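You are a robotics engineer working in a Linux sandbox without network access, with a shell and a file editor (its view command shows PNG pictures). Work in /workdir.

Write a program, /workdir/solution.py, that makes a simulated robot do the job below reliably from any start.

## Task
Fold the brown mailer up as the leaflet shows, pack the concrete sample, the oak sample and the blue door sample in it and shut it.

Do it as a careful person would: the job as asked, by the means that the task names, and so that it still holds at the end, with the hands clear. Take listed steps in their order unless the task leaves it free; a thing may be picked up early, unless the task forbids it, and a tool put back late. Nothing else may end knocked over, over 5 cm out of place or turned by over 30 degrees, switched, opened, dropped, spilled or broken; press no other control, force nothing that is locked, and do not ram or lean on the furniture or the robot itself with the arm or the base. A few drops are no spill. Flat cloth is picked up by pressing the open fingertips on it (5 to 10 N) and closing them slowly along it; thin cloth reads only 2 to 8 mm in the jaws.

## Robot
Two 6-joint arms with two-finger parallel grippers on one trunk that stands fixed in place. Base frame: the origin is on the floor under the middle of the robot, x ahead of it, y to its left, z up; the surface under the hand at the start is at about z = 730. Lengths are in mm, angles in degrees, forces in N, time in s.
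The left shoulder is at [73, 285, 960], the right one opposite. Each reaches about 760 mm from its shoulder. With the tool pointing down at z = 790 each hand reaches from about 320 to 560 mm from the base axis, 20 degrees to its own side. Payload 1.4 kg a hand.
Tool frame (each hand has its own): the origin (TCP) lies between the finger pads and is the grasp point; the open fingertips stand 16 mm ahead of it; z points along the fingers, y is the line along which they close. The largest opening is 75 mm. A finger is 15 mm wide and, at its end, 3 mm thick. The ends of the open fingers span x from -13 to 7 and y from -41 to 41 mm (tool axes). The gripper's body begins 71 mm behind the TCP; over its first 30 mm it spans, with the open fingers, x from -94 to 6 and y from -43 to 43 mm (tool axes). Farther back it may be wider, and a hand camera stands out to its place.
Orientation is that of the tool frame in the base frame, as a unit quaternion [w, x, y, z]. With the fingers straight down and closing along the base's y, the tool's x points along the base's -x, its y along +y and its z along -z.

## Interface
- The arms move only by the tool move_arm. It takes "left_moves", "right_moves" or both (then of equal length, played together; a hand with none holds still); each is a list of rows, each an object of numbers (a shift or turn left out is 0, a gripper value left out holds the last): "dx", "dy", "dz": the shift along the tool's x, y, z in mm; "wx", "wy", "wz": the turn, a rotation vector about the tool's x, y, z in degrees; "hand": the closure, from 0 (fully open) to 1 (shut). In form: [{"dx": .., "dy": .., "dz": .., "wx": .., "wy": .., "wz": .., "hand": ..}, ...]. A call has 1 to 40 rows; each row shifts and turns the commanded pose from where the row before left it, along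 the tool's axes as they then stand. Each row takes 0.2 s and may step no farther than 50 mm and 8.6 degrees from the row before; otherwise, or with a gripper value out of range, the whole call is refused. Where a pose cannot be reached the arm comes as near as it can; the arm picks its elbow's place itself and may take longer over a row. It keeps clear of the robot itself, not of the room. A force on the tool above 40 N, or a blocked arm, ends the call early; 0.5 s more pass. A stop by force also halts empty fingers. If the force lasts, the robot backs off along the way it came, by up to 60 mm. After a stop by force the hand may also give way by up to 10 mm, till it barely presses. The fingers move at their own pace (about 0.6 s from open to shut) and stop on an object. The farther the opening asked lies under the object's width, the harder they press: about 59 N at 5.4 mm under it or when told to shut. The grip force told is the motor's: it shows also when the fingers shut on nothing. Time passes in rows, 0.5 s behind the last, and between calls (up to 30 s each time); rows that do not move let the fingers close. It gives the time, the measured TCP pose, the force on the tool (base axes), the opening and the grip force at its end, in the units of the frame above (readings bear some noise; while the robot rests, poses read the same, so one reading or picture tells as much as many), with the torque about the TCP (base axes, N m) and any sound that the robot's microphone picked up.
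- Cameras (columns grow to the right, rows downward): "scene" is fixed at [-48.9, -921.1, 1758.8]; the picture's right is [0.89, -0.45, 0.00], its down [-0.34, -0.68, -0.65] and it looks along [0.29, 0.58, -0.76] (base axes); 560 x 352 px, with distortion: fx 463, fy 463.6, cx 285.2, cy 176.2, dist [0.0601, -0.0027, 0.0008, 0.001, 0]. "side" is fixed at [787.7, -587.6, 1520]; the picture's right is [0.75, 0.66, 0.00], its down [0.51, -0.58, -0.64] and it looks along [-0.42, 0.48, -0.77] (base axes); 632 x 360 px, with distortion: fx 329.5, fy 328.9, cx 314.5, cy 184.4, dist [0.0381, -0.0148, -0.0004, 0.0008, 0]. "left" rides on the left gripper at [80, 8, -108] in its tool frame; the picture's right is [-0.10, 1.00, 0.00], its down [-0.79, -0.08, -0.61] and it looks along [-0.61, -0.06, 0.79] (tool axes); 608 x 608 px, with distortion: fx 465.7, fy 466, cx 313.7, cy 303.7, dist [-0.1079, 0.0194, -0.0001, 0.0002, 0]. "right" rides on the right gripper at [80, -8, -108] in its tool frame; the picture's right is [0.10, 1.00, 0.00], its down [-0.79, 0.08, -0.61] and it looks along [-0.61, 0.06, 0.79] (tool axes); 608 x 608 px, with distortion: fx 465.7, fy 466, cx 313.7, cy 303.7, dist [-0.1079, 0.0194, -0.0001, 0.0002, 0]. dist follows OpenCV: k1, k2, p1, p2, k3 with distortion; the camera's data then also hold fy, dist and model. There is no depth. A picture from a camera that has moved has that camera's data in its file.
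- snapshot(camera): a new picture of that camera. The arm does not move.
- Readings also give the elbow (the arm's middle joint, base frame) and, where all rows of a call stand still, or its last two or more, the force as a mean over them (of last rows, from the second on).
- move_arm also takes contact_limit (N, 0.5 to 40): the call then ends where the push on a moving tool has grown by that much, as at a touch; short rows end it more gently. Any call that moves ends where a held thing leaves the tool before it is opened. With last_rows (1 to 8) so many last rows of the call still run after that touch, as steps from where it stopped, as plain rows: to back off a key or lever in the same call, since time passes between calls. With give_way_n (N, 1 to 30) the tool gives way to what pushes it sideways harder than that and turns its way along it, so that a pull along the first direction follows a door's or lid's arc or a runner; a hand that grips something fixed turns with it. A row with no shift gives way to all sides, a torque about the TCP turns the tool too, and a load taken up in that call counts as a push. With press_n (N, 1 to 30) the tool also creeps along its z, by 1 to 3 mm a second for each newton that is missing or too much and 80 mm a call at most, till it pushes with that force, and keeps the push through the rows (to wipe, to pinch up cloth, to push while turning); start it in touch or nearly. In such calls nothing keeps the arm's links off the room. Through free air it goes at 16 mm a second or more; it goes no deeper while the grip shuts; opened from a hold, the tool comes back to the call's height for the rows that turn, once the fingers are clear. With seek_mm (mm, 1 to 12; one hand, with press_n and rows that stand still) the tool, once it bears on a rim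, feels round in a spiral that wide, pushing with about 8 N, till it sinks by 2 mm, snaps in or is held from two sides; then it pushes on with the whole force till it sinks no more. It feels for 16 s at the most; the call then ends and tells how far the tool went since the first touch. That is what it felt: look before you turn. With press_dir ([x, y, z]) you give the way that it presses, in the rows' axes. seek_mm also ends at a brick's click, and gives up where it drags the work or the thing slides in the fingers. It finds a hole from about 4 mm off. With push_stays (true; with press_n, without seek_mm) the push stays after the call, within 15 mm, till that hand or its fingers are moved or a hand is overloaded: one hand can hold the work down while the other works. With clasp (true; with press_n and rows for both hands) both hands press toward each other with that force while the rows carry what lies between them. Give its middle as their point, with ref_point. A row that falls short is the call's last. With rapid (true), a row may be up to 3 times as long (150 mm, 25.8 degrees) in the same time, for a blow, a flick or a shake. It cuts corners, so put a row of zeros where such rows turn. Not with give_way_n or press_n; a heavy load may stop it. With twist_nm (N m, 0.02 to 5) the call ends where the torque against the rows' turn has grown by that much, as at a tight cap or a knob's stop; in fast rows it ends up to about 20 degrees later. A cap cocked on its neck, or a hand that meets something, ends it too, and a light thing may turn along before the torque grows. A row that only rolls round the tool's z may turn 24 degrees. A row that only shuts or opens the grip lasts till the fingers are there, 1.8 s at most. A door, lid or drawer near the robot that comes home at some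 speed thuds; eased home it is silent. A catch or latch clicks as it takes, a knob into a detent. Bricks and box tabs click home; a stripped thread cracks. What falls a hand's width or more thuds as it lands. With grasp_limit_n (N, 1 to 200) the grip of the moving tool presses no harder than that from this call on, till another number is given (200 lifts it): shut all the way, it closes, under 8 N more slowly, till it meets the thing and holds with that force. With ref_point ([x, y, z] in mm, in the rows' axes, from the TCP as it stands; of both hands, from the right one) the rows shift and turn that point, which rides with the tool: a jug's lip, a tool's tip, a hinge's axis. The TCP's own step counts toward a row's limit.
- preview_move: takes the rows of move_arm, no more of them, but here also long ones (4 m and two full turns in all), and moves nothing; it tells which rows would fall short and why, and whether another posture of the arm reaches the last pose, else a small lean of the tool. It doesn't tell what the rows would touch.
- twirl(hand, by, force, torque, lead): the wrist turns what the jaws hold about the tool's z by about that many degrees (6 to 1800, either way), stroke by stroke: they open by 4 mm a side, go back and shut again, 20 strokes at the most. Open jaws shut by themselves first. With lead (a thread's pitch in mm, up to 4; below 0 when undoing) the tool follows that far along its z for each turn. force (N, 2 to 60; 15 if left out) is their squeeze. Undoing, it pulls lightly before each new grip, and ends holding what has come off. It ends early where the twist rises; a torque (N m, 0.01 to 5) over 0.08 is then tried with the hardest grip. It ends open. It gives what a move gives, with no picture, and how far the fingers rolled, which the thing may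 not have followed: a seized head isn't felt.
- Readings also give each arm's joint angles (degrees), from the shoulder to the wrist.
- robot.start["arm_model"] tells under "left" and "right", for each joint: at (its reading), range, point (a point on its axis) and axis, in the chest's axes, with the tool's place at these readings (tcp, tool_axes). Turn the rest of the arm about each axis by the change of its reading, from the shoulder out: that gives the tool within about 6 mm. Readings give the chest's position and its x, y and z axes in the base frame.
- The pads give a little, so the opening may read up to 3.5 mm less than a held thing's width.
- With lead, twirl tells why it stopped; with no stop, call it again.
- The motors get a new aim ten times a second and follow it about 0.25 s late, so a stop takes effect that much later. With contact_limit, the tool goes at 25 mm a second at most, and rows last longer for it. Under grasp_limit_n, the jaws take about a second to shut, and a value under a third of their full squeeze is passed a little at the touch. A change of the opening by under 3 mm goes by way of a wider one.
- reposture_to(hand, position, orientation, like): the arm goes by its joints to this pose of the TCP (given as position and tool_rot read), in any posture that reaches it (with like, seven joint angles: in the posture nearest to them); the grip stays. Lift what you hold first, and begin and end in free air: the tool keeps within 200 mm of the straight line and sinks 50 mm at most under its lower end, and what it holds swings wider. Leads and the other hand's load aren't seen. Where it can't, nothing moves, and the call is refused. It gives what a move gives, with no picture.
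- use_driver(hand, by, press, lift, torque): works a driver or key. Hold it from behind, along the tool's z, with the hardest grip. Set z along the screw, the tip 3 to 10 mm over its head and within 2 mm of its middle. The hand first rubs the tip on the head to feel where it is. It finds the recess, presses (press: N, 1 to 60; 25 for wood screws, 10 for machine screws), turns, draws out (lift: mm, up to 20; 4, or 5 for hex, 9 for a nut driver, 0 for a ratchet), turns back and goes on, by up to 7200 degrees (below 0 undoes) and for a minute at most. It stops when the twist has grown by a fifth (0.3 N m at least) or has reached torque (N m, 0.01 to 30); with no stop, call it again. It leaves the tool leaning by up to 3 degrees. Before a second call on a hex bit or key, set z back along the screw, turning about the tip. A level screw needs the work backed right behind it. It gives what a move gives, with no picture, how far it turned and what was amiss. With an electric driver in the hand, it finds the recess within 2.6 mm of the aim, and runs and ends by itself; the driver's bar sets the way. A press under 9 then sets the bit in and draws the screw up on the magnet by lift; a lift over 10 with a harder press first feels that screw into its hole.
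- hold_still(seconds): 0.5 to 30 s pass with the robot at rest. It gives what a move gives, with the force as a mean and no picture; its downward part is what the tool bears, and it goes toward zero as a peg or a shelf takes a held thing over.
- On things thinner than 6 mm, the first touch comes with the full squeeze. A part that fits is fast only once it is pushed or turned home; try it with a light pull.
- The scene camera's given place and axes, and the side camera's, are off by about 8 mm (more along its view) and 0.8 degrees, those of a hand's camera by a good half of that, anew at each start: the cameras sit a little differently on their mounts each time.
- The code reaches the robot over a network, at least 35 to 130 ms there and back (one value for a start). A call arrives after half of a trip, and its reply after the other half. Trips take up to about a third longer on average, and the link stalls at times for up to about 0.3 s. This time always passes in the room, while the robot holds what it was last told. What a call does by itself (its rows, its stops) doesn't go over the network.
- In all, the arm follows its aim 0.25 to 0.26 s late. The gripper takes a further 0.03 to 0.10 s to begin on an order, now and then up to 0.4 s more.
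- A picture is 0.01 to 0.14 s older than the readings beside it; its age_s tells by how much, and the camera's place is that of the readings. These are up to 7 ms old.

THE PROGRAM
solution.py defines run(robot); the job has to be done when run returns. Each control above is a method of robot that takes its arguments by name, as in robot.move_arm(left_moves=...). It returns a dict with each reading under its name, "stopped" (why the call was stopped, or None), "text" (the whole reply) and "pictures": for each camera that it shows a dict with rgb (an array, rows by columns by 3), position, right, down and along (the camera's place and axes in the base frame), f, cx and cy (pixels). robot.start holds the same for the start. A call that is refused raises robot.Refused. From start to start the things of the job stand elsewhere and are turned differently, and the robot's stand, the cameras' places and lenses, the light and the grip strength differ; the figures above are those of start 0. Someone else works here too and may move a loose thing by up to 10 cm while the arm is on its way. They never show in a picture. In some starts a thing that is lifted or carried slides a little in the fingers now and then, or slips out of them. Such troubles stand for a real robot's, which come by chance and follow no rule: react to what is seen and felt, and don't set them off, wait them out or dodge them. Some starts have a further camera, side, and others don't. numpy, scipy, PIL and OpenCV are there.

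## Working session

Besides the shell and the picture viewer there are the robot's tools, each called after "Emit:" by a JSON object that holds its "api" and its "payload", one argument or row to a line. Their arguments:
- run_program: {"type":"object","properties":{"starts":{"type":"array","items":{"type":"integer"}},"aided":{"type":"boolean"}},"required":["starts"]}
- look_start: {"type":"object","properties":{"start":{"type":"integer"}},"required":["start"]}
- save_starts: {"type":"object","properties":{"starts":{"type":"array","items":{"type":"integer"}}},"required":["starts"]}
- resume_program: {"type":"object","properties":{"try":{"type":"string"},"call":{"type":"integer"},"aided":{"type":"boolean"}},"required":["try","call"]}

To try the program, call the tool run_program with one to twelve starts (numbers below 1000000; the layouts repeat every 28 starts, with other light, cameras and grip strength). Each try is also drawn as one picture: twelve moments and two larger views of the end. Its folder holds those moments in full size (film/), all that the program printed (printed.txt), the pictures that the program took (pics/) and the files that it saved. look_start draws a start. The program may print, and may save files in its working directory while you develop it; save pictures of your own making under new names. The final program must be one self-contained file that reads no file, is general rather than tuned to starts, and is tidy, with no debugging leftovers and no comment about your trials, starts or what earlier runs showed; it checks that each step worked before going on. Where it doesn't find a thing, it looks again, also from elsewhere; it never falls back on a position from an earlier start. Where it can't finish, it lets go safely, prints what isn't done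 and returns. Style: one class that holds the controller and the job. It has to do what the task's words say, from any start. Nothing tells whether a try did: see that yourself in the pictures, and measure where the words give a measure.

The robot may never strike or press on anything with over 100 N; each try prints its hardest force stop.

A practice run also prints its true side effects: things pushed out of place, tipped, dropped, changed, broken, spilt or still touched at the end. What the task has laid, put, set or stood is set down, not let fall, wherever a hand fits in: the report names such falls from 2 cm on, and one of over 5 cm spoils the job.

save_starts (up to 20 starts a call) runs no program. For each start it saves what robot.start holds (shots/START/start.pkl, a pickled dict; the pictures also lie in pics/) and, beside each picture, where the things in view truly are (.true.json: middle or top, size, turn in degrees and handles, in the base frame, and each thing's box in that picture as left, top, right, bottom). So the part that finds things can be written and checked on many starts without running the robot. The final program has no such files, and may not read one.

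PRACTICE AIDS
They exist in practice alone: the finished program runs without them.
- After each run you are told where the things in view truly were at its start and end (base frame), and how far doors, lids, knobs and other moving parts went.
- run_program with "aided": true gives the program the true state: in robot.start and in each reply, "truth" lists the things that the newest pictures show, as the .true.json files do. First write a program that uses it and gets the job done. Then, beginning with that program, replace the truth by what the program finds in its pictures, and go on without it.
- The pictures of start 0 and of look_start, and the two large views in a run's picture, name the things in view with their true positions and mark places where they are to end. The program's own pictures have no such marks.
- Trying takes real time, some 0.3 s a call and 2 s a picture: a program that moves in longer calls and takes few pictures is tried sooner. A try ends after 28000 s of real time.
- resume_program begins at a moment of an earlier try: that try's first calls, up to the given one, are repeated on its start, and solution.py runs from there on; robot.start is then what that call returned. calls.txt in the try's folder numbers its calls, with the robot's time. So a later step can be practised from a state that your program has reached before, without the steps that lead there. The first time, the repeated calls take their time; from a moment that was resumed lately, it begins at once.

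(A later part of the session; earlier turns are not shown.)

Emit:
{"api": "run_program", "payload": {
  "starts": [132,188,104,20,149,150,151,152],
  "aided": true
}}

```text
start 132: the program ran to its end; ended at 1282 s after 733 calls; force stops 0; side effects: none; picture: runs/087_start132/film.png
truly, at the start (base frame, mm): brown mailer middle [250.0, -352.0, 731.0], turned 139.0 degrees; concrete sample middle [272.0, 1.0, 738.0], turned -116.0 degrees; brown mailer inside top [248.0, -355.0, 733.0], turned 139.0 degrees; oak sample middle [385.0, -34.0, 738.0], turned -144.0 degrees; blue door sample middle [409.0, -147.0, 738.0], turned 61.0 degrees; brown mailer right front ear middle [216.0, -196.0, 731.0], turned to -0.0 degrees (shut 90.0, open 0.0); brown mailer front wall middle [314.0, -278.0, 731.0], turned to 0.0 degrees (shut 90.0, open 0.0); brown mailer right outer wall middle [144.0, -261.0, 731.0], turned to 0.0 degrees (shut 90.0, open 0.0); brown mailer back wall middle [187.0, -427.0, 731.0], turned to -0.0 degrees (shut 90.0, open 0.0); spout bush middle [407.0, 124.0, 747.0], turned -135.0 degrees; brown mailer right wall top middle [114.0, -235.0, 731.0], turned to 0.0 degrees (shut 90.0, open 0.0); spout trim ring middle [456.0, 74.0, 736.0], turned -135.0 degrees; soap nozzle middle [511.0, 0.0, 742.0], turned 35.0 degrees; brown mailer left outer wall middle [357.0, -443.0, 731.0], turned to 0.0 degrees (shut 90.0, open 0.0); brown mailer right inner wall middle [84.0, -210.0, 731.0], turned to 0.0 degrees (shut 90.0, open 0.0); brown mailer left front ear middle [410.0, -362.0, 731.0], turned to -0.0 degrees (shut 90.0, open 0.0)
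truly, at the end (base frame, mm): brown mailer middle [368.0, -63.0, 731.0], turned -104.0 degrees; concrete sample middle [377.0, -1.0, 741.0], turned 72.0 degrees; blue door sample middle [363.0, -60.0, 741.0], turned 76.0 degrees; brown mailer left wall top middle [392.0, 34.0, 805.0], turned to 81.7 degrees (shut 90.0, open 0.0); brown mailer right wall top middle [343.0, -160.0, 805.0], turned to 83.5 degrees (shut 90.0, open 0.0); brown mailer left front ear middle [358.0, 43.0, 768.0], turned to 89.5 degrees (shut 90.0, open 0.0); brown mailer left lid wing middle [392.0, 26.0, 775.0], turned to 89.2 degrees (shut 90.0, open 0.0); brown mailer left outer wall middle [393.0, 38.0, 768.0], turned to 89.7 degrees (shut 90.0, open 0.0); brown mailer left inner wall middle [391.0, 31.0, 770.0], turned to 97.7 degrees (shut 90.0, open 0.0); brown mailer right outer wall middle [342.0, -163.0, 768.0], turned to 89.7 degrees (shut 90.0, open 0.0); brown mailer right lid wing middle [347.0, -151.0, 775.0], turned to 92.0 degrees (shut 90.0, open 0.0); brown mailer right front ear middle [309.0, -151.0, 768.0], turned to 89.5 degrees (shut 90.0, open 0.0); spout bush middle [407.0, 124.0, 747.0], turned -135.0 degrees; brown mailer right inner wall middle [344.0, -156.0, 769.0], turned to 95.9 degrees (shut 90.0, open 0.0); brown mailer lid middle [368.0, -63.0, 802.0], turned to 91.2 degrees (shut 90.0, open 0.0); brown mailer front wall middle [306.0, -47.0, 768.0], turned to 86.7 degrees (shut 90.0, open 0.0)
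truly, parts that move: brown mailer right front ear turns from 90 (shut) to 0 (open) degrees: -0 at the start, -19.4 to 147.6 on the way, 89.5 at the end; brown mailer front wall turns from 90 (shut) to 0 (open) degrees: 0 at the start, 0 to 143.7 on the way, 86.7 at the end; brown mailer right outer wall turns from 90 (shut) to 0 (open) degrees: 0 at the start, -0.1 to 90.4 on the way, 89.7 at the end; brown mailer back wall turns from 90 (shut) to 0 (open) degrees: -0 at the start, -0 to 91.1 on the way, 91 at the end; brown mailer right wall top turns from 90 (shut) to 0 (open) degrees: 0 at the start, -0.4 to 99 on the way, 83.5 at the end; brown mailer left outer wall turns from 90 (shut) to 0 (open) degrees: 0 at the start, -0.1 to 90.3 on the way, 89.7 at the end; brown mailer right inner wall turns from 90 (shut) to 0 (open) degrees: 0 at the start, 0 to 111.2 on the way, 95.9 at the end; brown mailer left front ear turns from 90 (shut) to 0 (open) degrees: -0 at the start, -19.4 to 147.3 on the way, 89.5 at the end
While I tried to pack the samples: stopped in row 36 (right hand): the held thing left the tool; the commanded pose is now the measured one
The mailer is folded, packed and shut.
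t1282 {'Rfe': 90, 'front': 87, 'Rt': 84, 'Ri': 96, 'Ro': 90, 'Lfe': 90, 'back': 91, 'Lo': 90, 'Lt': 82, 'Lbe': 90, 'Li': 98, 'Rw': 92, 'lid': 91, 'Lw': 89, 'tuck': 88, 'Rbe': 90}

start 188: the program ran to its end; ended at 1330 s after 735 calls; force stops 1, the hardest at 40 N; side effects: tap bush tipped; tap bush was pushed out of place; picture: runs/087_start188/film.png
truly, at the start (base frame, mm): brown mailer middle [250.0, -352.0, 731.0], turned 139.0 degrees; concrete sample middle [272.0, 1.0, 738.0], turned -116.0 degrees; brown mailer inside top [248.0, -355.0, 733.0], turned 139.0 degrees; oak sample middle [385.0, -35.0, 738.0], turned -144.0 degrees; blue door sample middle [409.0, -147.0, 738.0], turned 61.0 degrees; brown mailer front wall middle [314.0, -278.0, 731.0], turned to 0.0 degrees (shut 90.0, open 0.0); brown mailer back wall middle [186.0, -427.0, 731.0], turned to -0.0 degrees (shut 90.0, open 0.0); brown mailer right outer wall middle [144.0, -261.0, 731.0], turned to 0.0 degrees (shut 90.0, open 0.0); brown mailer right front ear middle [216.0, -196.0, 731.0], turned to -0.0 degrees (shut 90.0, open 0.0); brown mailer left outer wall middle [357.0, -443.0, 731.0], turned to 0.0 degrees (shut 90.0, open 0.0); brown mailer left front ear middle [410.0, -362.0, 731.0], turned to -0.0 degrees (shut 90.0, open 0.0); brown mailer right wall top middle [114.0, -235.0, 731.0], turned to 0.0 degrees (shut 90.0, open 0.0); soap pump flange middle [491.0, 180.0, 760.0], turned -135.0 degrees; brown mailer left back ear middle [284.0, -509.0, 731.0], turned to 0.0 degrees (shut 90.0, open 0.0); brown mailer left wall top middle [387.0, -469.0, 731.0], turned to 0.0 degrees (shut 90.0, open 0.0); brown mailer lid middle [124.0, -500.0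, 731.0], turned to -0.0 degrees (shut 90.0, open 0.0)
truly, at the end (base frame, mm): brown mailer middle [358.0, -63.0, 731.0], turned -105.0 degrees; concrete sample middle [374.0, -4.0, 741.0], turned 71.0 degrees; brown mailer inside top [362.0, -64.0, 733.0], turned -105.0 degrees; oak sample middle [337.0, -121.0, 741.0], turned 81.0 degrees; blue door sample middle [357.0, -62.0, 741.0], turned 75.0 degrees; brown mailer left wall top middle [385.0, 33.0, 805.0], turned to 86.2 degrees (shut 90.0, open 0.0); brown mailer right wall top middle [332.0, -160.0, 805.0], turned to 84.0 degrees (shut 90.0, open 0.0); brown mailer left front ear middle [350.0, 43.0, 768.0], turned to 89.5 degrees (shut 90.0, open 0.0); brown mailer left lid wing middle [384.0, 25.0, 775.0], turned to 91.0 degrees (shut 90.0, open 0.0); brown mailer left outer wall middle [386.0, 36.0, 768.0], turned to 89.6 degrees (shut 90.0, open 0.0); brown mailer left inner wall middle [384.0, 30.0, 769.0], turned to 93.2 degrees (shut 90.0, open 0.0); brown mailer right lid wing middle [335.0, -152.0, 775.0], turned to 90.7 degrees (shut 90.0, open 0.0); brown mailer right outer wall middle [331.0, -163.0, 768.0], turned to 89.7 degrees (shut 90.0, open 0.0); brown mailer right front ear middle [297.0, -150.0, 768.0], turned to 89.5 degrees (shut 90.0, open 0.0); brown mailer right inner wall middle [333.0, -156.0, 769.0], turned to 95.4 degrees (shut 90.0, open 0.0); brown mailer lid middle [359.0, -63.0, 802.0], turned to 91.2 degrees (shut 90.0, open 0.0)
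truly, parts that move: brown mailer front wall turns from 90 (shut) to 0 (open) degrees: 0 at the start, -0.1 to 147.1 on the way, 86.7 at the end; brown mailer back wall turns from 90 (shut) to 0 (open) degrees: -0 at the start, -0 to 91.1 on the way, 91 at the end; brown mailer right outer wall turns from 90 (shut) to 0 (open) degrees: 0 at the start, -0.1 to 90.3 on the way, 89.7 at the end; brown mailer right front ear turns from 90 (shut) to 0 (open) degrees: -0 at the start, -27.9 to 146 on the way, 89.5 at the end; brown mailer left outer wall turns from 90 (shut) to 0 (open) degrees: 0 at the start, -0.2 to 90.4 on the way, 89.6 at the end; brown mailer left front ear turns from 90 (shut) to 0 (open) degrees: -0 at the start, -27.9 to 150.2 on the way, 89.5 at the end; brown mailer right wall top turns from 90 (shut) to 0 (open) degrees: 0 at the start, -0.4 to 99.3 on the way, 84 at the end; brown mailer left back ear turns from 90 (shut) to 0 (open) degrees: 0 at the start, -1.2 to 155.6 on the way, 89.6 at the end
While I tried to move the mailer: stopped in row 11 (left hand): the force on the tool passed its limit at 40 N (the readings are from after the stop); the commanded pose is now the measured one
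The mailer is folded, packed and shut.
t1330 {'front': 87, 'Rfe': 90, 'Ro': 90, 'Lfe': 90, 'back': 91, 'Lo': 90, 'Rt': 84, 'Lt': 86, 'Li': 93, 'Ri': 95, 'Rbe': 90, 'Lbe': 90, 'Rw': 91, 'lid': 91, 'Lw': 91, 'tuck': 88}

start 104: the program ran to its end; ended at 1093 s after 617 calls; force stops 3, the hardest at 55 N; side effects: none; picture: runs/087_start104/film.png
truly, at the start (base frame, mm): brown mailer middle [250.0, -352.0, 731.0], turned 139.0 degrees; concrete sample middle [272.0, 1.0, 738.0], turned -116.0 degrees; brown mailer inside top [248.0, -355.0, 733.0], turned 139.0 degrees; oak sample middle [385.0, -34.0, 738.0], turned -144.0 degrees; blue door sample middle [409.0, -147.0, 738.0], turned 61.0 degrees; soap pump flange middle [491.0, 181.0, 760.0], turned -135.0 degrees; brown mailer back wall middle [187.0, -427.0, 731.0], turned to -0.0 degrees (shut 90.0, open 0.0); brown mailer front wall middle [314.0, -278.0, 731.0], turned to 0.0 degrees (shut 90.0, open 0.0); brown mailer left outer wall middle [357.0, -443.0, 731.0], turned to 0.0 degrees (shut 90.0, open 0.0); spout bush middle [407.0, 124.0, 747.0], turned -135.0 degrees; brown mailer left back ear middle [285.0, -508.0, 731.0], turned to 0.0 degrees (shut 90.0, open 0.0); brown mailer right outer wall middle [144.0, -261.0, 731.0], turned to 0.0 degrees (shut 90.0, open 0.0); brown mailer left front ear middle [410.0, -362.0, 731.0], turned to -0.0 degrees (shut 90.0, open 0.0); soap pump middle [541.0, 131.0, 778.0], turned -135.0 degrees; brown mailer right back ear middle [91.0, -342.0, 731.0], turned to 0.0 degrees (shut 90.0, open 0.0); brown mailer left wall top middle [387.0, -469.0, 731.0], turned to 0.0 degrees (shut 90.0, open 0.0)
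truly, at the end (base frame, mm): brown mailer middle [440.0, -204.0, 731.0], turned -72.0 degrees; concrete sample middle [-49.0, -651.0, 738.0], turned -17.0 degrees; brown mailer inside top [444.0, -203.0, 733.0], turned -72.0 degrees; oak sample middle [59.0, -699.0, 738.0], turned -1.0 degrees; blue door sample middle [166.0, -690.0, 738.0], turned 15.0 degrees; brown mailer front wall middle [379.0, -224.0, 768.0], turned to 85.7 degrees (shut 90.0, open 0.0); brown mailer tuck flap middle [560.0, -164.0, 947.0], turned to 11.5 degrees (shut 90.0, open 0.0); brown mailer right front ear middle [437.0, -312.0, 769.0], turned to 86.2 degrees (shut 90.0, open 0.0); spout bush middle [407.0, 124.0, 747.0], turned -135.0 degrees; brown mailer lid middle [536.0, -172.0, 858.0], turned to -5.6 degrees (shut 90.0, open 0.0); brown mailer left lid wing middle [498.0, -59.0, 858.0], turned to 0.0 degrees (shut 90.0, open 0.0); brown mailer left inner wall middle [371.0, 3.0, 741.0], turned to 13.3 degrees (shut 90.0, open 0.0); brown mailer left front ear middle [373.0, -119.0, 769.0], turned to 87.2 degrees (shut 90.0, open 0.0); brown mailer right lid wing middle [578.0, -283.0, 857.0], turned to -11.6 degrees (shut 90.0, open 0.0); soap pump flange middle [491.0, 181.0, 760.0], turned -135.0 degrees; brown mailer right back ear middle [513.0, -285.0, 773.0], turned to 90.1 degrees (shut 90.0, open 0.0)
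truly, parts that move: brown mailer back wall turns from 90 (shut) to 0 (open) degrees: -0 at the start, -0 to 88.8 on the way, 75.3 at the end; brown mailer front wall turns from 90 (shut) to 0 (open) degrees: 0 at the start, 0 to 146.6 on the way, 85.7 at the end; brown mailer left outer wall turns from 90 (shut) to 0 (open) degrees: 0 at the start, -0.1 to 0.9 on the way, 0.4 at the end; brown mailer left back ear turns from 90 (shut) to 0 (open) degrees: 0 at the start, -1.2 to 154.1 on the way, 89.6 at the end; brown mailer right outer wall turns from 90 (shut) to 0 (open) degrees: 0 at the start, -0.1 to 0.4 on the way, 0 at the end; brown mailer left front ear turns from 90 (shut) to 0 (open) degrees: -0 at the start, -27.8 to 150.3 on the way, 87.2 at the end; brown mailer right back ear turns from 90 (shut) to 0 (open) degrees: 0 at the start, -3.7 to 154 on the way, 90.1 at the end; brown mailer left wall top turns from 90 (shut) to 0 (open) degrees: 0 at the start, -0.6 to 13.7 on the way, 1.2 at the end
While I tried to move the samples out of the blank's way: the fingers missed the blue sample
The finger slipped off a flap's edge.
The finger slipped off a flap's edge.
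The finger slipped off a flap's edge.
While I tried to roll the left side wall: stopped in row 6 (left hand): the force on the tool passed its limit at 55 N (the readings are from after the stop); the commanded pose is now the measured one
While I tried to roll the left side wall: stopped in row 6 (left hand): the force on the tool passed its limit at 52 N (the readings are from after the stop); the commanded pose is now the measured one
While I tried to roll the left side wall: stopped in row 6 (left hand): the force on the tool passed its limit at 46 N (the readings are from after the stop); the commanded pose is now the measured one
Stopped: I could not roll the left side wall. Not done: folding the mailer, packing the samples, shutting the mailer.
t1093 {'front': 86, 'Rfe': 86, 'Lfe': 87, 'back': 75, 'Rt': 1, 'Rbe': 90, 'Lt': 1, 'Li': 13, 'Ri': 15, 'Lbe': 90, 'Rw': -12, 'lid': -6, 'tuck': 12}

start 20: the program ran to its end; ended at 1399 s after 770 calls; force stops 1, the hardest at 46 N; side effects: none; picture: runs/087_start20/film.png
truly, at the start (base frame, mm): brown mailer middle [250.0, -352.0, 731.0], turned 139.0 degrees; concrete sample middle [272.0, 1.0, 738.0], turned -116.0 degrees; brown mailer inside top [248.0, -355.0, 733.0], turned 139.0 degrees; oak sample middle [385.0, -35.0, 738.0], turned -144.0 degrees; blue door sample middle [409.0, -147.0, 738.0], turned 61.0 degrees; brown mailer left front ear middle [410.0, -362.0, 731.0], turned to -0.0 degrees (shut 90.0, open 0.0); brown mailer left outer wall middle [357.0, -443.0, 731.0], turned to 0.0 degrees (shut 90.0, open 0.0); brown mailer left wall top middle [387.0, -469.0, 731.0], turned to 0.0 degrees (shut 90.0, open 0.0); brown mailer front wall middle [314.0, -278.0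, 731.0], turned to 0.0 degrees (shut 90.0, open 0.0); brown mailer left inner wall middle [417.0, -495.0, 731.0], turned to 0.0 degrees (shut 90.0, open 0.0); brown mailer left back ear middle [284.0, -509.0, 731.0], turned to 0.0 degrees (shut 90.0, open 0.0); soap pump flange middle [491.0, 180.0, 760.0], turned -135.0 degrees; brown mailer back wall middle [186.0, -427.0, 731.0], turned to -0.0 degrees (shut 90.0, open 0.0); spout bush middle [407.0, 124.0, 747.0], turned -135.0 degrees; soap pump middle [541.0, 131.0, 778.0], turned -135.0 degrees; brown mailer right front ear middle [216.0, -196.0, 731.0], turned to -0.0 degrees (shut 90.0, open 0.0)
truly, at the end (base frame, mm): brown mailer middle [365.0, -66.0, 731.0], turned -106.0 degrees; concrete sample middle [378.0, -3.0, 741.0], turned 69.0 degrees; brown mailer inside top [369.0, -67.0, 733.0], turned -106.0 degrees; oak sample middle [348.0, -121.0, 741.0], turned 80.0 degrees; blue door sample middle [363.0, -62.0, 741.0], turned 75.0 degrees; brown mailer left wall top middle [392.0, 31.0, 805.0], turned to 85.6 degrees (shut 90.0, open 0.0); brown mailer right wall top middle [338.0, -162.0, 805.0], turned to 83.1 degrees (shut 90.0, open 0.0); brown mailer left front ear middle [358.0, 41.0, 768.0], turned to 89.5 degrees (shut 90.0, open 0.0); brown mailer left lid wing middle [391.0, 22.0, 775.0], turned to 90.4 degrees (shut 90.0, open 0.0); brown mailer left outer wall middle [393.0, 34.0, 768.0], turned to 89.6 degrees (shut 90.0, open 0.0); brown mailer left inner wall middle [391.0, 27.0, 769.0], turned to 93.9 degrees (shut 90.0, open 0.0); brown mailer right lid wing middle [342.0, -154.0, 775.0], turned to 91.8 degrees (shut 90.0, open 0.0); brown mailer right outer wall middle [337.0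, -165.0, 768.0], turned to 89.7 degrees (shut 90.0, open 0.0); brown mailer right front ear middle [303.0, -152.0, 768.0], turned to 89.5 degrees (shut 90.0, open 0.0); spout bush middle [407.0, 124.0, 747.0], turned -135.0 degrees; brown mailer right inner wall middle [339.0, -158.0, 769.0], turned to 96.3 degrees (shut 90.0, open 0.0)
truly, parts that move: brown mailer left front ear turns from 90 (shut) to 0 (open) degrees: -0 at the start, -28.6 to 154.6 on the way, 89.5 at the end; brown mailer left outer wall turns from 90 (shut) to 0 (open) degrees: 0 at the start, -0.4 to 90.3 on the way, 89.6 at the end; brown mailer left wall top turns from 90 (shut) to 0 (open) degrees: 0 at the start, 0 to 99.1 on the way, 85.6 at the end; brown mailer front wall turns from 90 (shut) to 0 (open) degrees: 0 at the start, 0 to 147.4 on the way, 86.2 at the end; brown mailer left inner wall turns from 90 (shut) to 0 (open) degrees: 0 at the start, 0 to 111.6 on the way, 93.9 at the end; brown mailer left back ear turns from 90 (shut) to 0 (open) degrees: 0 at the start, -1.2 to 153.7 on the way, 89.6 at the end; brown mailer back wall turns from 90 (shut) to 0 (open) degrees: -0 at the start, -0 to 91.1 on the way, 91 at the end; brown mailer right front ear turns from 90 (shut) to 0 (open) degrees: -0 at the start, -28.6 to 148.6 on the way, 89.5 at the end
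While I tried to move the samples out of the blank's way: stopped in row 13 (right hand): the held thing left the tool; the commanded pose is now the measured one
While I tried to roll the left side wall: stopped in row 6 (left hand): the force on the tool passed its limit at 46 N (the readings are from after the stop); the commanded pose is now the measured one
The mailer is folded, packed and shut.
t1399 {'front': 86, 'Rfe': 90, 'Ro': 90, 'Lfe': 90, 'back': 91, 'Lo': 90, 'Rt': 83, 'Lt': 86, 'Li': 94, 'Ri': 96, 'Rbe': 90, 'Lbe': 90, 'lid': 91, 'Rw': 92, 'Lw': 90, 'tuck': 88}

start 149: the program ran to its end; ended at 1111 s after 621 calls; force stops 0; side effects: none; picture: runs/087_start149/film.png
truly, at the start (base frame, mm): brown mailer middle [453.0, -313.0, 731.0], turned -128.0 degrees; concrete sample middle [411.0, 184.0, 738.0], turned -113.0 degrees; brown mailer inside top [456.0, -316.0, 733.0], turned -128.0 degrees; oak sample middle [325.0, 15.0, 738.0], turned -16.0 degrees; blue door sample middle [622.0, 63.0, 738.0], turned -163.0 degrees; soap pump middle [390.0, 425.0, 778.0], turned -90.0 degrees; soap pump flange middle [320.0, 425.0, 760.0], turned -90.0 degrees; swivel spout middle [509.0, 387.0, 842.0], turned 50.0 degrees; brown mailer front wall middle [376.0, -253.0, 731.0], turned to 0.0 degrees (shut 90.0, open 0.0); spout bush middle [300.0, 325.0, 747.0], turned -90.0 degrees; brown mailer right front ear middle [298.0, -354.0, 731.0], turned to -0.0 degrees (shut 90.0, open 0.0); spout trim ring middle [370.0, 325.0, 736.0], turned -90.0 degrees; brown mailer left front ear middle [456.0, -153.0, 731.0], turned to -0.0 degrees (shut 90.0, open 0.0); brown mailer right outer wall middle [366.0, -423.0, 731.0],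 turned to 0.0 degrees (shut 90.0, open 0.0); brown mailer right wall top middle [342.0, -455.0, 731.0], turned to 0.0 degrees (shut 90.0, open 0.0); soap nozzle middle [461.0, 311.0, 742.0], turned 80.0 degrees
truly, at the end (base frame, mm): brown mailer middle [396.0, -42.0, 731.0], turned -90.0 degrees; concrete sample middle [397.0, -103.0, 741.0], turned -85.0 degrees; oak sample middle [399.0, 17.0, 741.0], turned 84.0 degrees; blue door sample middle [395.0, -43.0, 741.0], turned -91.0 degrees; brown mailer left wall top middle [396.0, 58.0, 805.0], turned to 82.8 degrees (shut 90.0, open 0.0); brown mailer left front ear middle [359.0, 57.0, 769.0], turned to 89.5 degrees (shut 90.0, open 0.0); brown mailer left lid wing middle [397.0, 49.0, 775.0], turned to 90.3 degrees (shut 90.0, open 0.0); brown mailer left outer wall middle [396.0, 61.0, 768.0], turned to 89.7 degrees (shut 90.0, open 0.0); brown mailer left inner wall middle [396.0, 54.0, 769.0], turned to 96.6 degrees (shut 90.0, open 0.0); brown mailer right wall top middle [397.0, -143.0, 805.0], turned to 87.5 degrees (shut 90.0, open 0.0); brown mailer lid middle [396.0, -42.0, 802.0], turned to 91.2 degrees (shut 90.0, open 0.0); brown mailer left back ear middle [429.0, 58.0, 766.0], turned to 89.6 degrees (shut 90.0, open 0.0); brown mailer right front ear middle [360.0, -143.0, 769.0], turned to 89.5 degrees (shut 90.0, open 0.0); brown mailer front wall middle [332.0, -43.0, 768.0], turned to 86.0 degrees (shut 90.0, open 0.0); brown mailer tuck flap middle [337.0, -43.0, 767.0], turned to 88.4 degrees (shut 90.0, open 0.0); spout bush middle [300.0, 325.0, 747.0], turned -90.0 degrees
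truly, parts that move: brown mailer front wall turns from 90 (shut) to 0 (open) degrees: 0 at the start, 0 to 147.5 on the way, 86 at the end; brown mailer right front ear turns from 90 (shut) to 0 (open) degrees: -0 at the start, -28.8 to 152.2 on the way, 89.5 at the end; brown mailer left front ear turns from 90 (shut) to 0 (open) degrees: -0 at the start, -28.8 to 150.6 on the way, 89.5 at the end; brown mailer right outer wall turns from 90 (shut) to 0 (open) degrees: 0 at the start, -0.1 to 90.3 on the way, 89.6 at the end; brown mailer right wall top turns from 90 (shut) to 0 (open) degrees: 0 at the start, -0.1 to 97.8 on the way, 87.5 at the end; brown mailer left outer wall turns from 90 (shut) to 0 (open) degrees: 0 at the start, -0.5 to 90.3 on the way, 89.7 at the end; brown mailer back wall turns from 90 (shut) to 0 (open) degrees: -0 at the start, -1.7 to 91.1 on the way, 91 at the end; brown mailer right inner wall turns from 90 (shut) to 0 (open) degrees: 0 at the start, 0 to 112.1 on the way, 91.9 at the end
The mailer is folded, packed and shut.
t1111 {'front': 86, 'Rfe': 90, 'Lfe': 90, 'Ro': 90, 'Rt': 88, 'Lo': 90, 'back': 91, 'Ri': 92, 'Rbe': 90, 'Lt': 83, 'Lbe': 90, 'Li': 97, 'Lw': 90, 'lid': 91, 'Rw': 91, 'tuck': 88}

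start 150: the program ran to its end; ended at 1073 s after 621 calls; force stops 0; side effects: none; picture: runs/087_start150/film.png
truly, at the start (base frame, mm): brown mailer middle [410.0, -211.0, 731.0], turned -44.0 degrees; concrete sample middle [250.0, 109.0, 738.0], turned -169.0 degrees; brown mailer inside top [413.0, -208.0, 733.0], turned -44.0 degrees; oak sample middle [262.0, 218.0, 738.0], turned 168.0 degrees; blue door sample middle [432.0, 133.0, 738.0], turned -149.0 degrees; brown mailer left outer wall middle [309.0, -114.0, 731.0], turned to 0.0 degrees (shut 90.0, open 0.0); brown mailer front wall middle [342.0, -281.0, 731.0], turned to 0.0 degrees (shut 90.0, open 0.0); brown mailer left front ear middle [251.0, -192.0, 731.0], turned to -0.0 degrees (shut 90.0, open 0.0); brown mailer left wall top middle [281.0, -86.0, 731.0], turned to 0.0 degrees (shut 90.0, open 0.0); brown mailer left back ear middle [385.0, -53.0, 731.0], turned to 0.0 degrees (shut 90.0, open 0.0); brown mailer back wall middle [478.0, -140.0, 731.0], turned to -0.0 degrees (shut 90.0, open 0.0); brown mailer left lid wing middle [459.0, 12.0, 731.0], turned to 0.0 degrees (shut 90.0, open 0.0); brown mailer left inner wall middle [253.0, -59.0, 731.0], turned to 0.0 degrees (shut 90.0, open 0.0); brown mailer right outer wall middle [511.0, -308.0, 731.0], turned to 0.0 degrees (shut 90.0, open 0.0); brown mailer right front ear middle [435.0, -369.0, 731.0], turned to -0.0 degrees (shut 90.0, open 0.0); brown mailer right back ear middle [569.0, -230.0, 731.0], turned to 0.0 degrees (shut 90.0, open 0.0)
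truly, at the end (base frame, mm): brown mailer middle [392.0, -37.0, 731.0], turned -91.0 degrees; concrete sample middle [385.0, -94.0, 741.0], turned -91.0 degrees; brown mailer inside top [396.0, -38.0, 733.0], turned -91.0 degrees; oak sample middle [388.0, 23.0, 741.0], turned -95.0 degrees; blue door sample middle [387.0, -35.0, 741.0], turned -92.0 degrees; brown mailer left wall top middle [394.0, 63.0, 805.0], turned to 82.1 degrees (shut 90.0, open 0.0); brown mailer left front ear middle [358.0, 63.0, 768.0], turned to 89.5 degrees (shut 90.0, open 0.0); brown mailer left lid wing middle [395.0, 55.0, 775.0], turned to 89.2 degrees (shut 90.0, open 0.0); brown mailer left outer wall middle [394.0, 66.0, 768.0], turned to 89.7 degrees (shut 90.0, open 0.0); brown mailer left inner wall middle [394.0, 59.0, 769.0], turned to 97.3 degrees (shut 90.0, open 0.0); brown mailer right wall top middle [390.0, -138.0, 805.0], turned to 82.4 degrees (shut 90.0, open 0.0); brown mailer lid middle [392.0, -37.0, 802.0], turned to 91.2 degrees (shut 90.0, open 0.0); brown mailer left back ear middle [427.0, 62.0, 766.0], turned to 89.6 degrees (shut 90.0, open 0.0); brown mailer front wall middle [328.0, -36.0, 768.0], turned to 86.3 degrees (shut 90.0, open 0.0); brown mailer right front ear middle [354.0, -137.0, 768.0], turned to 89.5 degrees (shut 90.0, open 0.0); brown mailer tuck flap middle [333.0, -36.0, 767.0], turned to 88.4 degrees (shut 90.0, open 0.0)
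truly, parts that move: brown mailer left outer wall turns from 90 (shut) to 0 (open) degrees: 0 at the start, -0.1 to 90.4 on the way, 89.7 at the end; brown mailer front wall turns from 90 (shut) to 0 (open) degrees: 0 at the start, 0 to 144.2 on the way, 86.3 at the end; brown mailer left front ear turns from 90 (shut) to 0 (open) degrees: -0 at the start, -21 to 147.1 on the way, 89.5 at the end; brown mailer left wall top turns from 90 (shut) to 0 (open) degrees: 0 at the start, -0.8 to 96.7 on the way, 82.1 at the end; brown mailer left back ear turns from 90 (shut) to 0 (open) degrees: 0 at the start, -3.5 to 155.5 on the way, 89.6 at the end; brown mailer back wall turns from 90 (shut) to 0 (open) degrees: -0 at the start, -0.1 to 91.1 on the way, 91 at the end; brown mailer left lid wing turns from 90 (shut) to 0 (open) degrees: 0 at the start, -0.1 to 170.2 on the way, 89.2 at the end; brown mailer left inner wall turns from 90 (shut) to 0 (open) degrees: 0 at the start, 0 to 111 on the way, 97.3 at the end
The mailer is folded, packed and shut.
t1073 {'Lbe': 90, 'Lw': 89, 'Li': 97, 'Lt': 82, 'Lo': 90, 'lid': 91, 'back': 91, 'front': 86, 'Lfe': 90, 'Rfe': 90, 'tuck': 88, 'Rw': 91, 'Rbe': 90, 'Ro': 90, 'Rt': 82, 'Ri': 97}

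start 151: the program ran to its end; ended at 1130 s after 659 calls; force stops 1, the hardest at 40 N; side effects: none; picture: runs/087_start151/film.png
truly, at the start (base frame, mm): brown mailer middle [477.0, -145.0, 731.0], turned -116.0 degrees; concrete sample middle [398.0, 241.0, 738.0], turned -155.0 degrees; brown mailer inside top [480.0, -147.0, 733.0], turned -116.0 degrees; oak sample middle [566.0, 195.0, 738.0], turned 126.0 degrees; blue door sample middle [710.0, 123.0, 738.0], turned -139.0 degrees; brown mailer front wall middle [389.0, -101.0, 731.0], turned to 0.0 degrees (shut 90.0, open 0.0); brown mailer right front ear middle [334.0, -216.0, 731.0], turned to -0.0 degrees (shut 90.0, open 0.0); soap pump flange middle [370.0, 425.0, 760.0], turned -90.0 degrees; brown mailer left front ear middle [447.0, 12.0, 731.0], turned to -0.0 degrees (shut 90.0, open 0.0); soap pump middle [440.0, 425.0, 778.0], turned -90.0 degrees; brown mailer right outer wall middle [415.0, -270.0, 731.0], turned to 0.0 degrees (shut 90.0, open 0.0); spout bush middle [350.0, 325.0, 747.0], turned -90.0 degrees; brown mailer right wall top middle [397.0, -306.0, 731.0], turned to 0.0 degrees (shut 90.0, open 0.0); brown mailer left outer wall middle [539.0, -20.0, 731.0], turned to 0.0 degrees (shut 90.0, open 0.0); swivel spout middle [559.0, 387.0, 842.0], turned 50.0 degrees; brown mailer right inner wall middle [379.0, -341.0, 731.0], turned to 0.0 degrees (shut 90.0, open 0.0)
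truly, at the end (base frame, mm): brown mailer middle [401.0, -44.0, 731.0], turned -90.0 degrees; concrete sample middle [398.0, -106.0, 741.0], turned -87.0 degrees; brown mailer inside top [405.0, -44.0, 733.0], turned -90.0 degrees; oak sample middle [395.0, 13.0, 741.0], turned 85.0 degrees; blue door sample middle [391.0, -47.0, 741.0], turned -91.0 degrees; brown mailer left wall top middle [401.0, 57.0, 805.0], turned to 82.9 degrees (shut 90.0, open 0.0); brown mailer left front ear middle [365.0, 57.0, 768.0], turned to 89.5 degrees (shut 90.0, open 0.0); brown mailer left lid wing middle [403.0, 49.0, 775.0], turned to 89.8 degrees (shut 90.0, open 0.0); brown mailer left outer wall middle [401.0, 60.0, 768.0], turned to 89.7 degrees (shut 90.0, open 0.0); brown mailer right wall top middle [400.0, -144.0, 805.0], turned to 87.7 degrees (shut 90.0, open 0.0); brown mailer left inner wall middle [401.0, 53.0, 769.0], turned to 96.5 degrees (shut 90.0, open 0.0); brown mailer lid middle [401.0, -44.0, 802.0], turned to 91.2 degrees (shut 90.0, open 0.0); brown mailer left back ear middle [435.0, 56.0, 766.0], turned to 89.6 degrees (shut 90.0, open 0.0); brown mailer right front ear middle [364.0, -143.0, 768.0], turned to 89.5 degrees (shut 90.0, open 0.0); brown mailer front wall middle [337.0, -43.0, 768.0], turned to 86.2 degrees (shut 90.0, open 0.0); brown mailer tuck flap middle [342.0, -43.0, 767.0], turned to 88.4 degrees (shut 90.0, open 0.0)
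truly, parts that move: brown mailer front wall turns from 90 (shut) to 0 (open) degrees: 0 at the start, 0 to 147.2 on the way, 86.2 at the end; brown mailer right front ear turns from 90 (shut) to 0 (open) degrees: -0 at the start, -27.9 to 148.4 on the way, 89.5 at the end; brown mailer left front ear turns from 90 (shut) to 0 (open) degrees: -0 at the start, -27.9 to 148.2 on the way, 89.5 at the end; brown mailer right outer wall turns from 90 (shut) to 0 (open) degrees: 0 at the start, -0.2 to 90.3 on the way, 89.6 at the end; brown mailer right wall top turns from 90 (shut) to 0 (open) degrees: 0 at the start, -0.1 to 99.1 on the way, 87.7 at the end; brown mailer left outer wall turns from 90 (shut) to 0 (open) degrees: 0 at the start, -0.3 to 90.3 on the way, 89.7 at the end; brown mailer right inner wall turns from 90 (shut) to 0 (open) degrees: 0 at the start, 0 to 111.1 on the way, 91.8 at the end; brown mailer back wall turns from 90 (shut) to 0 (open) degrees: -0 at the start, -0.1 to 91.1 on the way, 91 at the end
While I tried to roll the left side wall: stopped in row 6 (left hand): the force on the tool passed its limit at 40 N (the readings are from after the stop); the commanded pose is now the measured one
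The mailer is folded, packed and shut.
t1130 {'front': 86, 'Rfe': 90, 'Lfe': 90, 'Ro': 90, 'Rt': 88, 'Lo': 90, 'Ri': 92, 'back': 91, 'Lt': 83, 'Rbe': 90, 'Li': 96, 'Lbe': 90, 'Lw': 90, 'Rw': 91, 'lid': 91, 'tuck': 88}

start 152: the program ran to its end; ended at 1138 s after 658 calls; force stops 0; side effects: none; picture: runs/087_start152/film.png
truly, at the start (base frame, mm): brown mailer middle [335.0, -283.0, 731.0], turned -57.0 degrees; concrete sample middle [533.0, 77.0, 738.0], turned 79.0 degrees; brown mailer inside top [338.0, -281.0, 733.0], turned -57.0 degrees; oak sample middle [390.0, 101.0, 738.0], turned 144.0 degrees; blue door sample middle [282.0, 113.0, 738.0], turned 60.0 degrees; brown mailer back wall middle [417.0, -229.0, 731.0], turned to -0.0 degrees (shut 90.0, open 0.0); brown mailer right outer wall middle [411.0, -400.0, 731.0], turned to 0.0 degrees (shut 90.0, open 0.0); brown mailer right back ear middle [486.0, -337.0, 731.0], turned to 0.0 degrees (shut 90.0, open 0.0); brown mailer front wall middle [253.0, -336.0, 731.0], turned to 0.0 degrees (shut 90.0, open 0.0); brown mailer right wall top middle [433.0, -434.0, 731.0], turned to 0.0 degrees (shut 90.0, open 0.0); brown mailer right front ear middle [323.0, -442.0, 731.0], turned to -0.0 degrees (shut 90.0, open 0.0); brown mailer lid middle [498.0, -177.0, 731.0], turned to -0.0 degrees (shut 90.0, open 0.0); brown mailer right lid wing middle [563.0, -277.0, 731.0], turned to 0.0 degrees (shut 90.0, open 0.0); brown mailer right inner wall middle [454.0, -467.0, 731.0], turned to 0.0 degrees (shut 90.0, open 0.0); brown mailer left back ear middle [347.0, -123.0, 731.0], turned to 0.0 degrees (shut 90.0, open 0.0); brown mailer left outer wall middle [259.0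, -165.0, 731.0], turned to 0.0 degrees (shut 90.0, open 0.0)
truly, at the end (base frame, mm): brown mailer middle [392.0, -38.0, 731.0], turned -91.0 degrees; concrete sample middle [383.0, -98.0, 741.0], turned 89.0 degrees; brown mailer inside top [396.0, -38.0, 733.0], turned -91.0 degrees; oak sample middle [391.0, 24.0, 741.0], turned 84.0 degrees; blue door sample middle [387.0, -38.0, 741.0], turned 89.0 degrees; brown mailer left wall top middle [394.0, 62.0, 805.0], turned to 81.4 degrees (shut 90.0, open 0.0); brown mailer left front ear middle [358.0, 62.0, 768.0], turned to 89.5 degrees (shut 90.0, open 0.0); brown mailer left lid wing middle [395.0, 53.0, 775.0], turned to 90.4 degrees (shut 90.0, open 0.0); brown mailer right wall top middle [390.0, -139.0, 805.0], turned to 83.3 degrees (shut 90.0, open 0.0); brown mailer left outer wall middle [394.0, 65.0, 768.0], turned to 89.7 degrees (shut 90.0, open 0.0); brown mailer left inner wall middle [394.0, 58.0, 770.0], turned to 98.0 degrees (shut 90.0, open 0.0); brown mailer lid middle [392.0, -38.0, 802.0], turned to 91.2 degrees (shut 90.0, open 0.0); brown mailer left back ear middle [427.0, 61.0, 766.0], turned to 89.6 degrees (shut 90.0, open 0.0); brown mailer right front ear middle [354.0, -138.0, 768.0], turned to 89.5 degrees (shut 90.0, open 0.0); brown mailer front wall middle [329.0, -37.0, 768.0], turned to 86.6 degrees (shut 90.0, open 0.0); brown mailer tuck flap middle [333.0, -37.0, 767.0], turned to 88.4 degrees (shut 90.0, open 0.0)
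truly, parts that move: brown mailer back wall turns from 90 (shut) to 0 (open) degrees: -0 at the start, -0.1 to 91.1 on the way, 91 at the end; brown mailer right outer wall turns from 90 (shut) to 0 (open) degrees: 0 at the start, -0.1 to 90.3 on the way, 89.7 at the end; brown mailer right back ear turns from 90 (shut) to 0 (open) degrees: 0 at the start, -1.2 to 154.2 on the way, 89.6 at the end; brown mailer front wall turns from 90 (shut) to 0 (open) degrees: 0 at the start, 0 to 145.7 on the way, 86.6 at the end; brown mailer right wall top turns from 90 (shut) to 0 (open) degrees: 0 at the start, -0.1 to 98.5 on the way, 83.3 at the end; brown mailer right front ear turns from 90 (shut) to 0 (open) degrees: -0 at the start, -25.2 to 151.7 on the way, 89.5 at the end; brown mailer lid turns from 90 (shut) to 0 (open) degrees: -0 at the start, -19.2 to 91.2 on the way, 91.2 at the end; brown mailer right lid wing turns from 90 (shut) to 0 (open) degrees: 0 at the start, 0 to 169.7 on the way, 89.6 at the end
While I tried to pack the samples: stopped in row 8 (left hand): the held thing left the tool; the commanded pose is now the measured one
The mailer is folded, packed and shut.
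t1138 {'back': 91, 'Ro': 90, 'Rbe': 90, 'front': 87, 'Rt': 83, 'Rfe': 90, 'lid': 91, 'Rw': 90, 'Ri': 96, 'Lbe': 90, 'Lo': 90, 'Lfe': 90, 'Lt': 81, 'Lw': 90, 'Li': 98, 'tuck': 88}
```

```bash
cd /workdir/runs; for s in 104 20 151 188; do echo == $s; grep -n -B3 -A2 "STOP.*force" 087_start$s/log.txt | cut -c1-230; done; ls 087_start104; sed -n 1,60p /workdir/dev/devx.py
```

```text
== 104
470-1002 LOOK 34 [ 431.7 -188.8   15. ] off [-2.7  0.5 -0. ] n [0.8] front=86-0 Lfe=88-15 back=87+0 Rbe=87+1 Ri=15-4 Rw=-12+12 lid=-6-1 tuck=12+6
471-1006    roll_side>slip_under>fly l(0 265 49) e(0 -0 -0) F(-0 -0 1) w0 box(-3 0 -0)  
472-1007    roll_side>slip_under l(-1 264 11) e(-1 1 -1) F(-0 1 2) w0  
473:1009 STOP stopped in row 6 (left hand): the force on the tool passed its limit at 55 N (the readings are from after the stop); the commanded pose is now the measured one
474-1010    roll_side>slip_under l(0 245 6) e(-1 1 0) F(-1 3 4) w0 box(-2 -4 -0) Rbe=89 
475-1011    withdraw>let_go l(0 245 6) e(-1 1 0) F(-1 3 4) w0  
--
490-1035 LOOK 36 [ 432.3 -194.4   16.2] off [-0.5 -0.5 -0.2] n [0.3] front=86+1 Lfe=87+4 back=88-1 Rbe=90-2 Ri=15-4 Lbe=90+4 Rw=-12+12 lid=-6+0 tuck=12+6
491-1039    roll_side>slip_under>fly l(-1 265 49) e(-1 0 -0) F(-0 -0 1) w0 box(-0 -0 -0)  
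492-1040    roll_side>slip_under l(-1 263 12) e(-1 -0 -0) F(0 1 2) w0  
493:1042 STOP stopped in row 6 (left hand): the force on the tool passed its limit at 52 N (the readings are from after the stop); the commanded pose is now the measured one
494-1043    roll_side>slip_under l(-0 246 6) e(0 -0 1) F(0 2 0) w0 box(2 -2 -0) Lo=1 
495-1044    withdraw>let_go l(-0 246 6) e(0 -0 1) F(1 2 1) w0  
--
510-1068 LOOK 38 [ 435.5 -197.    16.7] off [ 1.4 -0.5  0.3] n [0.2] front=86+1 back=88-1 Rbe=90-2 Lt=1-6 Li=13+10 Ri=15-4 Lbe=90+3 Rw=-12+12 lid=-6+0 tuck=12+6
511-1072    roll_side>slip_under>fly l(-0 264 49) e(-0 -1 0) F(0 -1 0) w0  
512-1073    roll_side>slip_under l(-1 262 13) e(-1 -1 0) F(-0 1 3) w0  
513:1075 STOP stopped in row 6 (left hand): the force on the tool passed its limit at 46 N (the readings are from after the stop); the commanded pose is now the measured one
514-1077    roll_side>slip_under l(-1 246 6) e(0 2 -1) F(0 1 0) w0 box(3 -5 1) Rbe=92 
515-1077    withdraw>let_go l(-1 246 6) e(0 2 -1) F(0 0 0) w0  
== 20
406-886 LOOK 29 [ 432.2 -190.9   14. ] off [-0.9  1.2  0. ] n [1.] front=87-1 Lfe=85-13 back=86+1 Rbe=86+2 lid=-4-2 Rw=-11+11 tuck=12+6
407-889    roll_side>slip_under>fly l(-0 265 49) e(-0 0 -0) F(-1 -1 1) w0 box(-1 1 0)  
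408-890    roll_side>slip_under l(-1 263 13) e(-1 0 0) F(-1 1 2) w0  
409:892 STOP stopped in row 6 (left hand): the force on the tool passed its limit at 46 N (the readings are from after the stop); the commanded pose is now the measured one
410-894    roll_side>slip_under l(-1 245 5) e(0 1 -0) F(0 0 0) w0 box(0 -2 0) back=87 Rbe=88 
411-895    withdraw>let_go l(-1 245 5) e(0 1 -0) F(1 0 1) w0  
== 151
392-766 LOOK 22 [ 433.2 -135.9    3.1] off [ 0.6 -3.1 -0.1] n [0.3] front=86-1 Lfe=86-14 back=86+1 Rbe=90-2 Li=13+3 lid=-6-2 tuck=12+5
393-769    roll_side>slip_under>fly l(1 265 50) e(1 0 1) F(0 0 2) w0 Lt=0 
394-770    roll_side>slip_under l(0 263 12) e(0 -0 -0) F(-1 1 -0) w0 Rt=85 
395:772 STOP stopped in row 6 (left hand): the force on the tool passed its limit at 40 N (the readings are from after the stop); the commanded pose is now the measured one
396-774    roll_side>slip_under l(0 249 6) e(-0 0 -0) F(-1 0 -1) w0 box(2 -7 -0) tilt1 Ri=95 Lt=1 
397-774    withdraw>let_go l(0 249 6) e(-0 0 -0) F(-1 1 -0) w0 tilt1  
== 188
121-249    drag>press_on>fly l(-129 -61 64) e(2 -2 3) F(-3 -3 0) w0 box(-2 -0 -0)  
122-252    drag>press_on>fly r(-39 156 67) e(-1 -0 3) F(-1 1 0) w0  
123-254    slide_blank>drag>press_on l(-121 -43 3) e(-1 -3 -2) F(-0 -3 15) w0 r(-39 157 1) e(1 -3 -4) F(1 -2 11) w0  
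124:257 STOP stopped in row 11 (left hand): the force on the tool passed its limit at 40 N (the readings are from after the stop); the commanded pose is now the measured one
125-258    slide_blank>drag l(-197 -44 3) e(1 1 1) F(-1 -3 1) w0 r(-112 147 4) e(1 -0 0) F(2 -2 0) w0 box(-52 -2 3) Lt=1 
126-259    withdraw>let_go l(-197 -43 3) e(1 1 1) F(0 -2 1) w0  
calls.txt
cleared.pkl
ears.pkl
film
film.png
flat.pkl
front.pkl
log.txt
look01.pkl
look02.pkl
look03.pkl
look04.pkl
look05.pkl
look06.pkl
look07.pkl
look08.pkl
look09.pkl
look10.pkl
look11.pkl
look12.pkl
look13.pkl
look14.pkl
look15.pkl
look16.pkl
look17.pkl
look18.pkl
look19.pkl
look20.pkl
look21.pkl
look22.pkl
look23.pkl
look24.pkl
look25.pkl
look26.pkl
look27.pkl
look28.pkl
look29.pkl
look30.pkl
look31.pkl
look32.pkl
look33.pkl
look34.pkl
look35.pkl
look36.pkl
look37.pkl
look38.pkl
look39.pkl
peeled.pkl
pics
printed.txt
samples0066.pkl
samples0088.pkl
samples0107.pkl
samples0140.pkl
samples0187.pkl
sighted.pkl
solution.py
walls.pkl


import pickle, time, os, traceback
np.set_printoptions(suppress=True, linewidth=250, precision=1)
SHORT = {'front wall': 'front', 'back wall': 'back', 'lid': 'lid', 'tuck flap': 'tuck'}
for _s in ('left', 'right'):
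    for _a, _b in (('front ear', 'front ear'), ('back ear', 'back ear'), ('outer wall', 'outer'), ('wall top', 'top'), ('inner wall', 'inner'), ('lid wing', 'wing')):
        SHORT[_s + ' ' + _a] = _s + ' ' + _b
ABBR = lambda k: k.replace('left ', 'L').replace('right ', 'R').replace('front ear', 'fe').replace('back ear', 'be').replace('outer', 'o').replace('inner', 'i').replace('wing', 'w').replace('top', 't')
def slim(c): return {**{k: c[k] for k in ('at', 'axes', 'f', 'c', 'dist')}, 'png': cv2.imencode('.png', c['rgb'])[1]}
def fat(c): return read_colours(dict(c, rgb=cv2.imdecode(c['png'], 1)))
class Halt(Exception): pass


class Dev(MailerJob):
    cheat = False; stop = None; nlook = 0; tf = {}; things = {}; _a = {}

    def log(s, *a):
        with open('log.txt', 'a') as f: print('%.0f' % s.now['time'], *a, file=f)

    def absorb(s):
        tr = s.now.get('truth', [])
        s.tf = {**s.tf, **{SHORT[t['name'][13:]]: t['now'] for t in tr if t['name'][13:] in SHORT}}
        s.things = {**s.things, **{t['name']: t for t in tr}}

    def thing(s, name): return next((t for k, t in s.things.items() if k.startswith(name)), None)

    def tbox(s):
        t = s.things.get('brown mailer')
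        if t: return np.array([t['centre'][0], t['centre'][1], (t['yaw'] + 270) % 360 - 180])

    def boxoff(s):
        if s.tbox() is None: return np.zeros(3)
        d = s.tbox() - s.box; return np.r_[rot(EZ, s.box[2])[:2, :2].T @ d[:2], wrap(d[2])]

    def picture(s, camera):
        c = super().picture(camera); s.absorb(); return c

    def play(s, paths, openings=None, carrying=False, **o):
        try: super().play(paths, openings, carrying, **o)
        finally: s.note(traceback.extract_stack()[-4:-1], list(paths))

    def wait(s, t): super().wait(t); s.note([], [])

    def note(s, st, hands):
        s.absorb(); f = lambda v: '(%.0f %.0f %.0f)' % tuple(v); R, t = box_frame(s.box)
        o = ['   ' + '>'.join(x.name for x in st[-3:] if x.name not in ('stroke', '<lambda>', 'achieve'))]
        for h in hands:
            tip = s.tip_at(h, s.joints(h))[0]
            o += [h[0] + f(R.T @ (tip - t)), 'e' + f(R.T @ (tip - s.tip_pose(h)[0])), 'F' + f(R.T @ s.now[h + '_contact_force']), 'w%.0f' % s.now[h + '_grip_width']]
        a = {ABBR(k): round(v) for k, v in s.tf.items()}; ch = {k: v for k, v in a.items() if v != s._a.get(k, 0)}; s._a = a
        d = s.boxoff()
        if abs(d - s.__dict__.get('_d', 0)).max() > 1.2: o += ['box' + f(d)]; s._d = d
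        if s.things.get('brown mailer', {}).get('tilt', 0) > 0: o += ['tilt%d' % s.things['brown mailer']['tilt']]
        s.log(*o, ' '.join('%s=%d' % kv for kv in ch.items()), s.now.get('stopped') or '', *[l for l in s.now['text'].split('\n') if 'heard' in l])

    def keep(s, cams, hoped, hands):
        s.nlook += 1
        pickle.dump(dict(cams=[slim(c) for c in cams], hoped=hoped, hands=hands, box=s.box, folds=s.folds, former=s.former, tbox=s.tbox(), tf=s.tf,
                         backdrop={h: np.packbits(v) if np.ndim(v) else 0 for h, v in s.backdrop.items()}), open('look%02d.pkl' % s.nlook, 'wb'))
```

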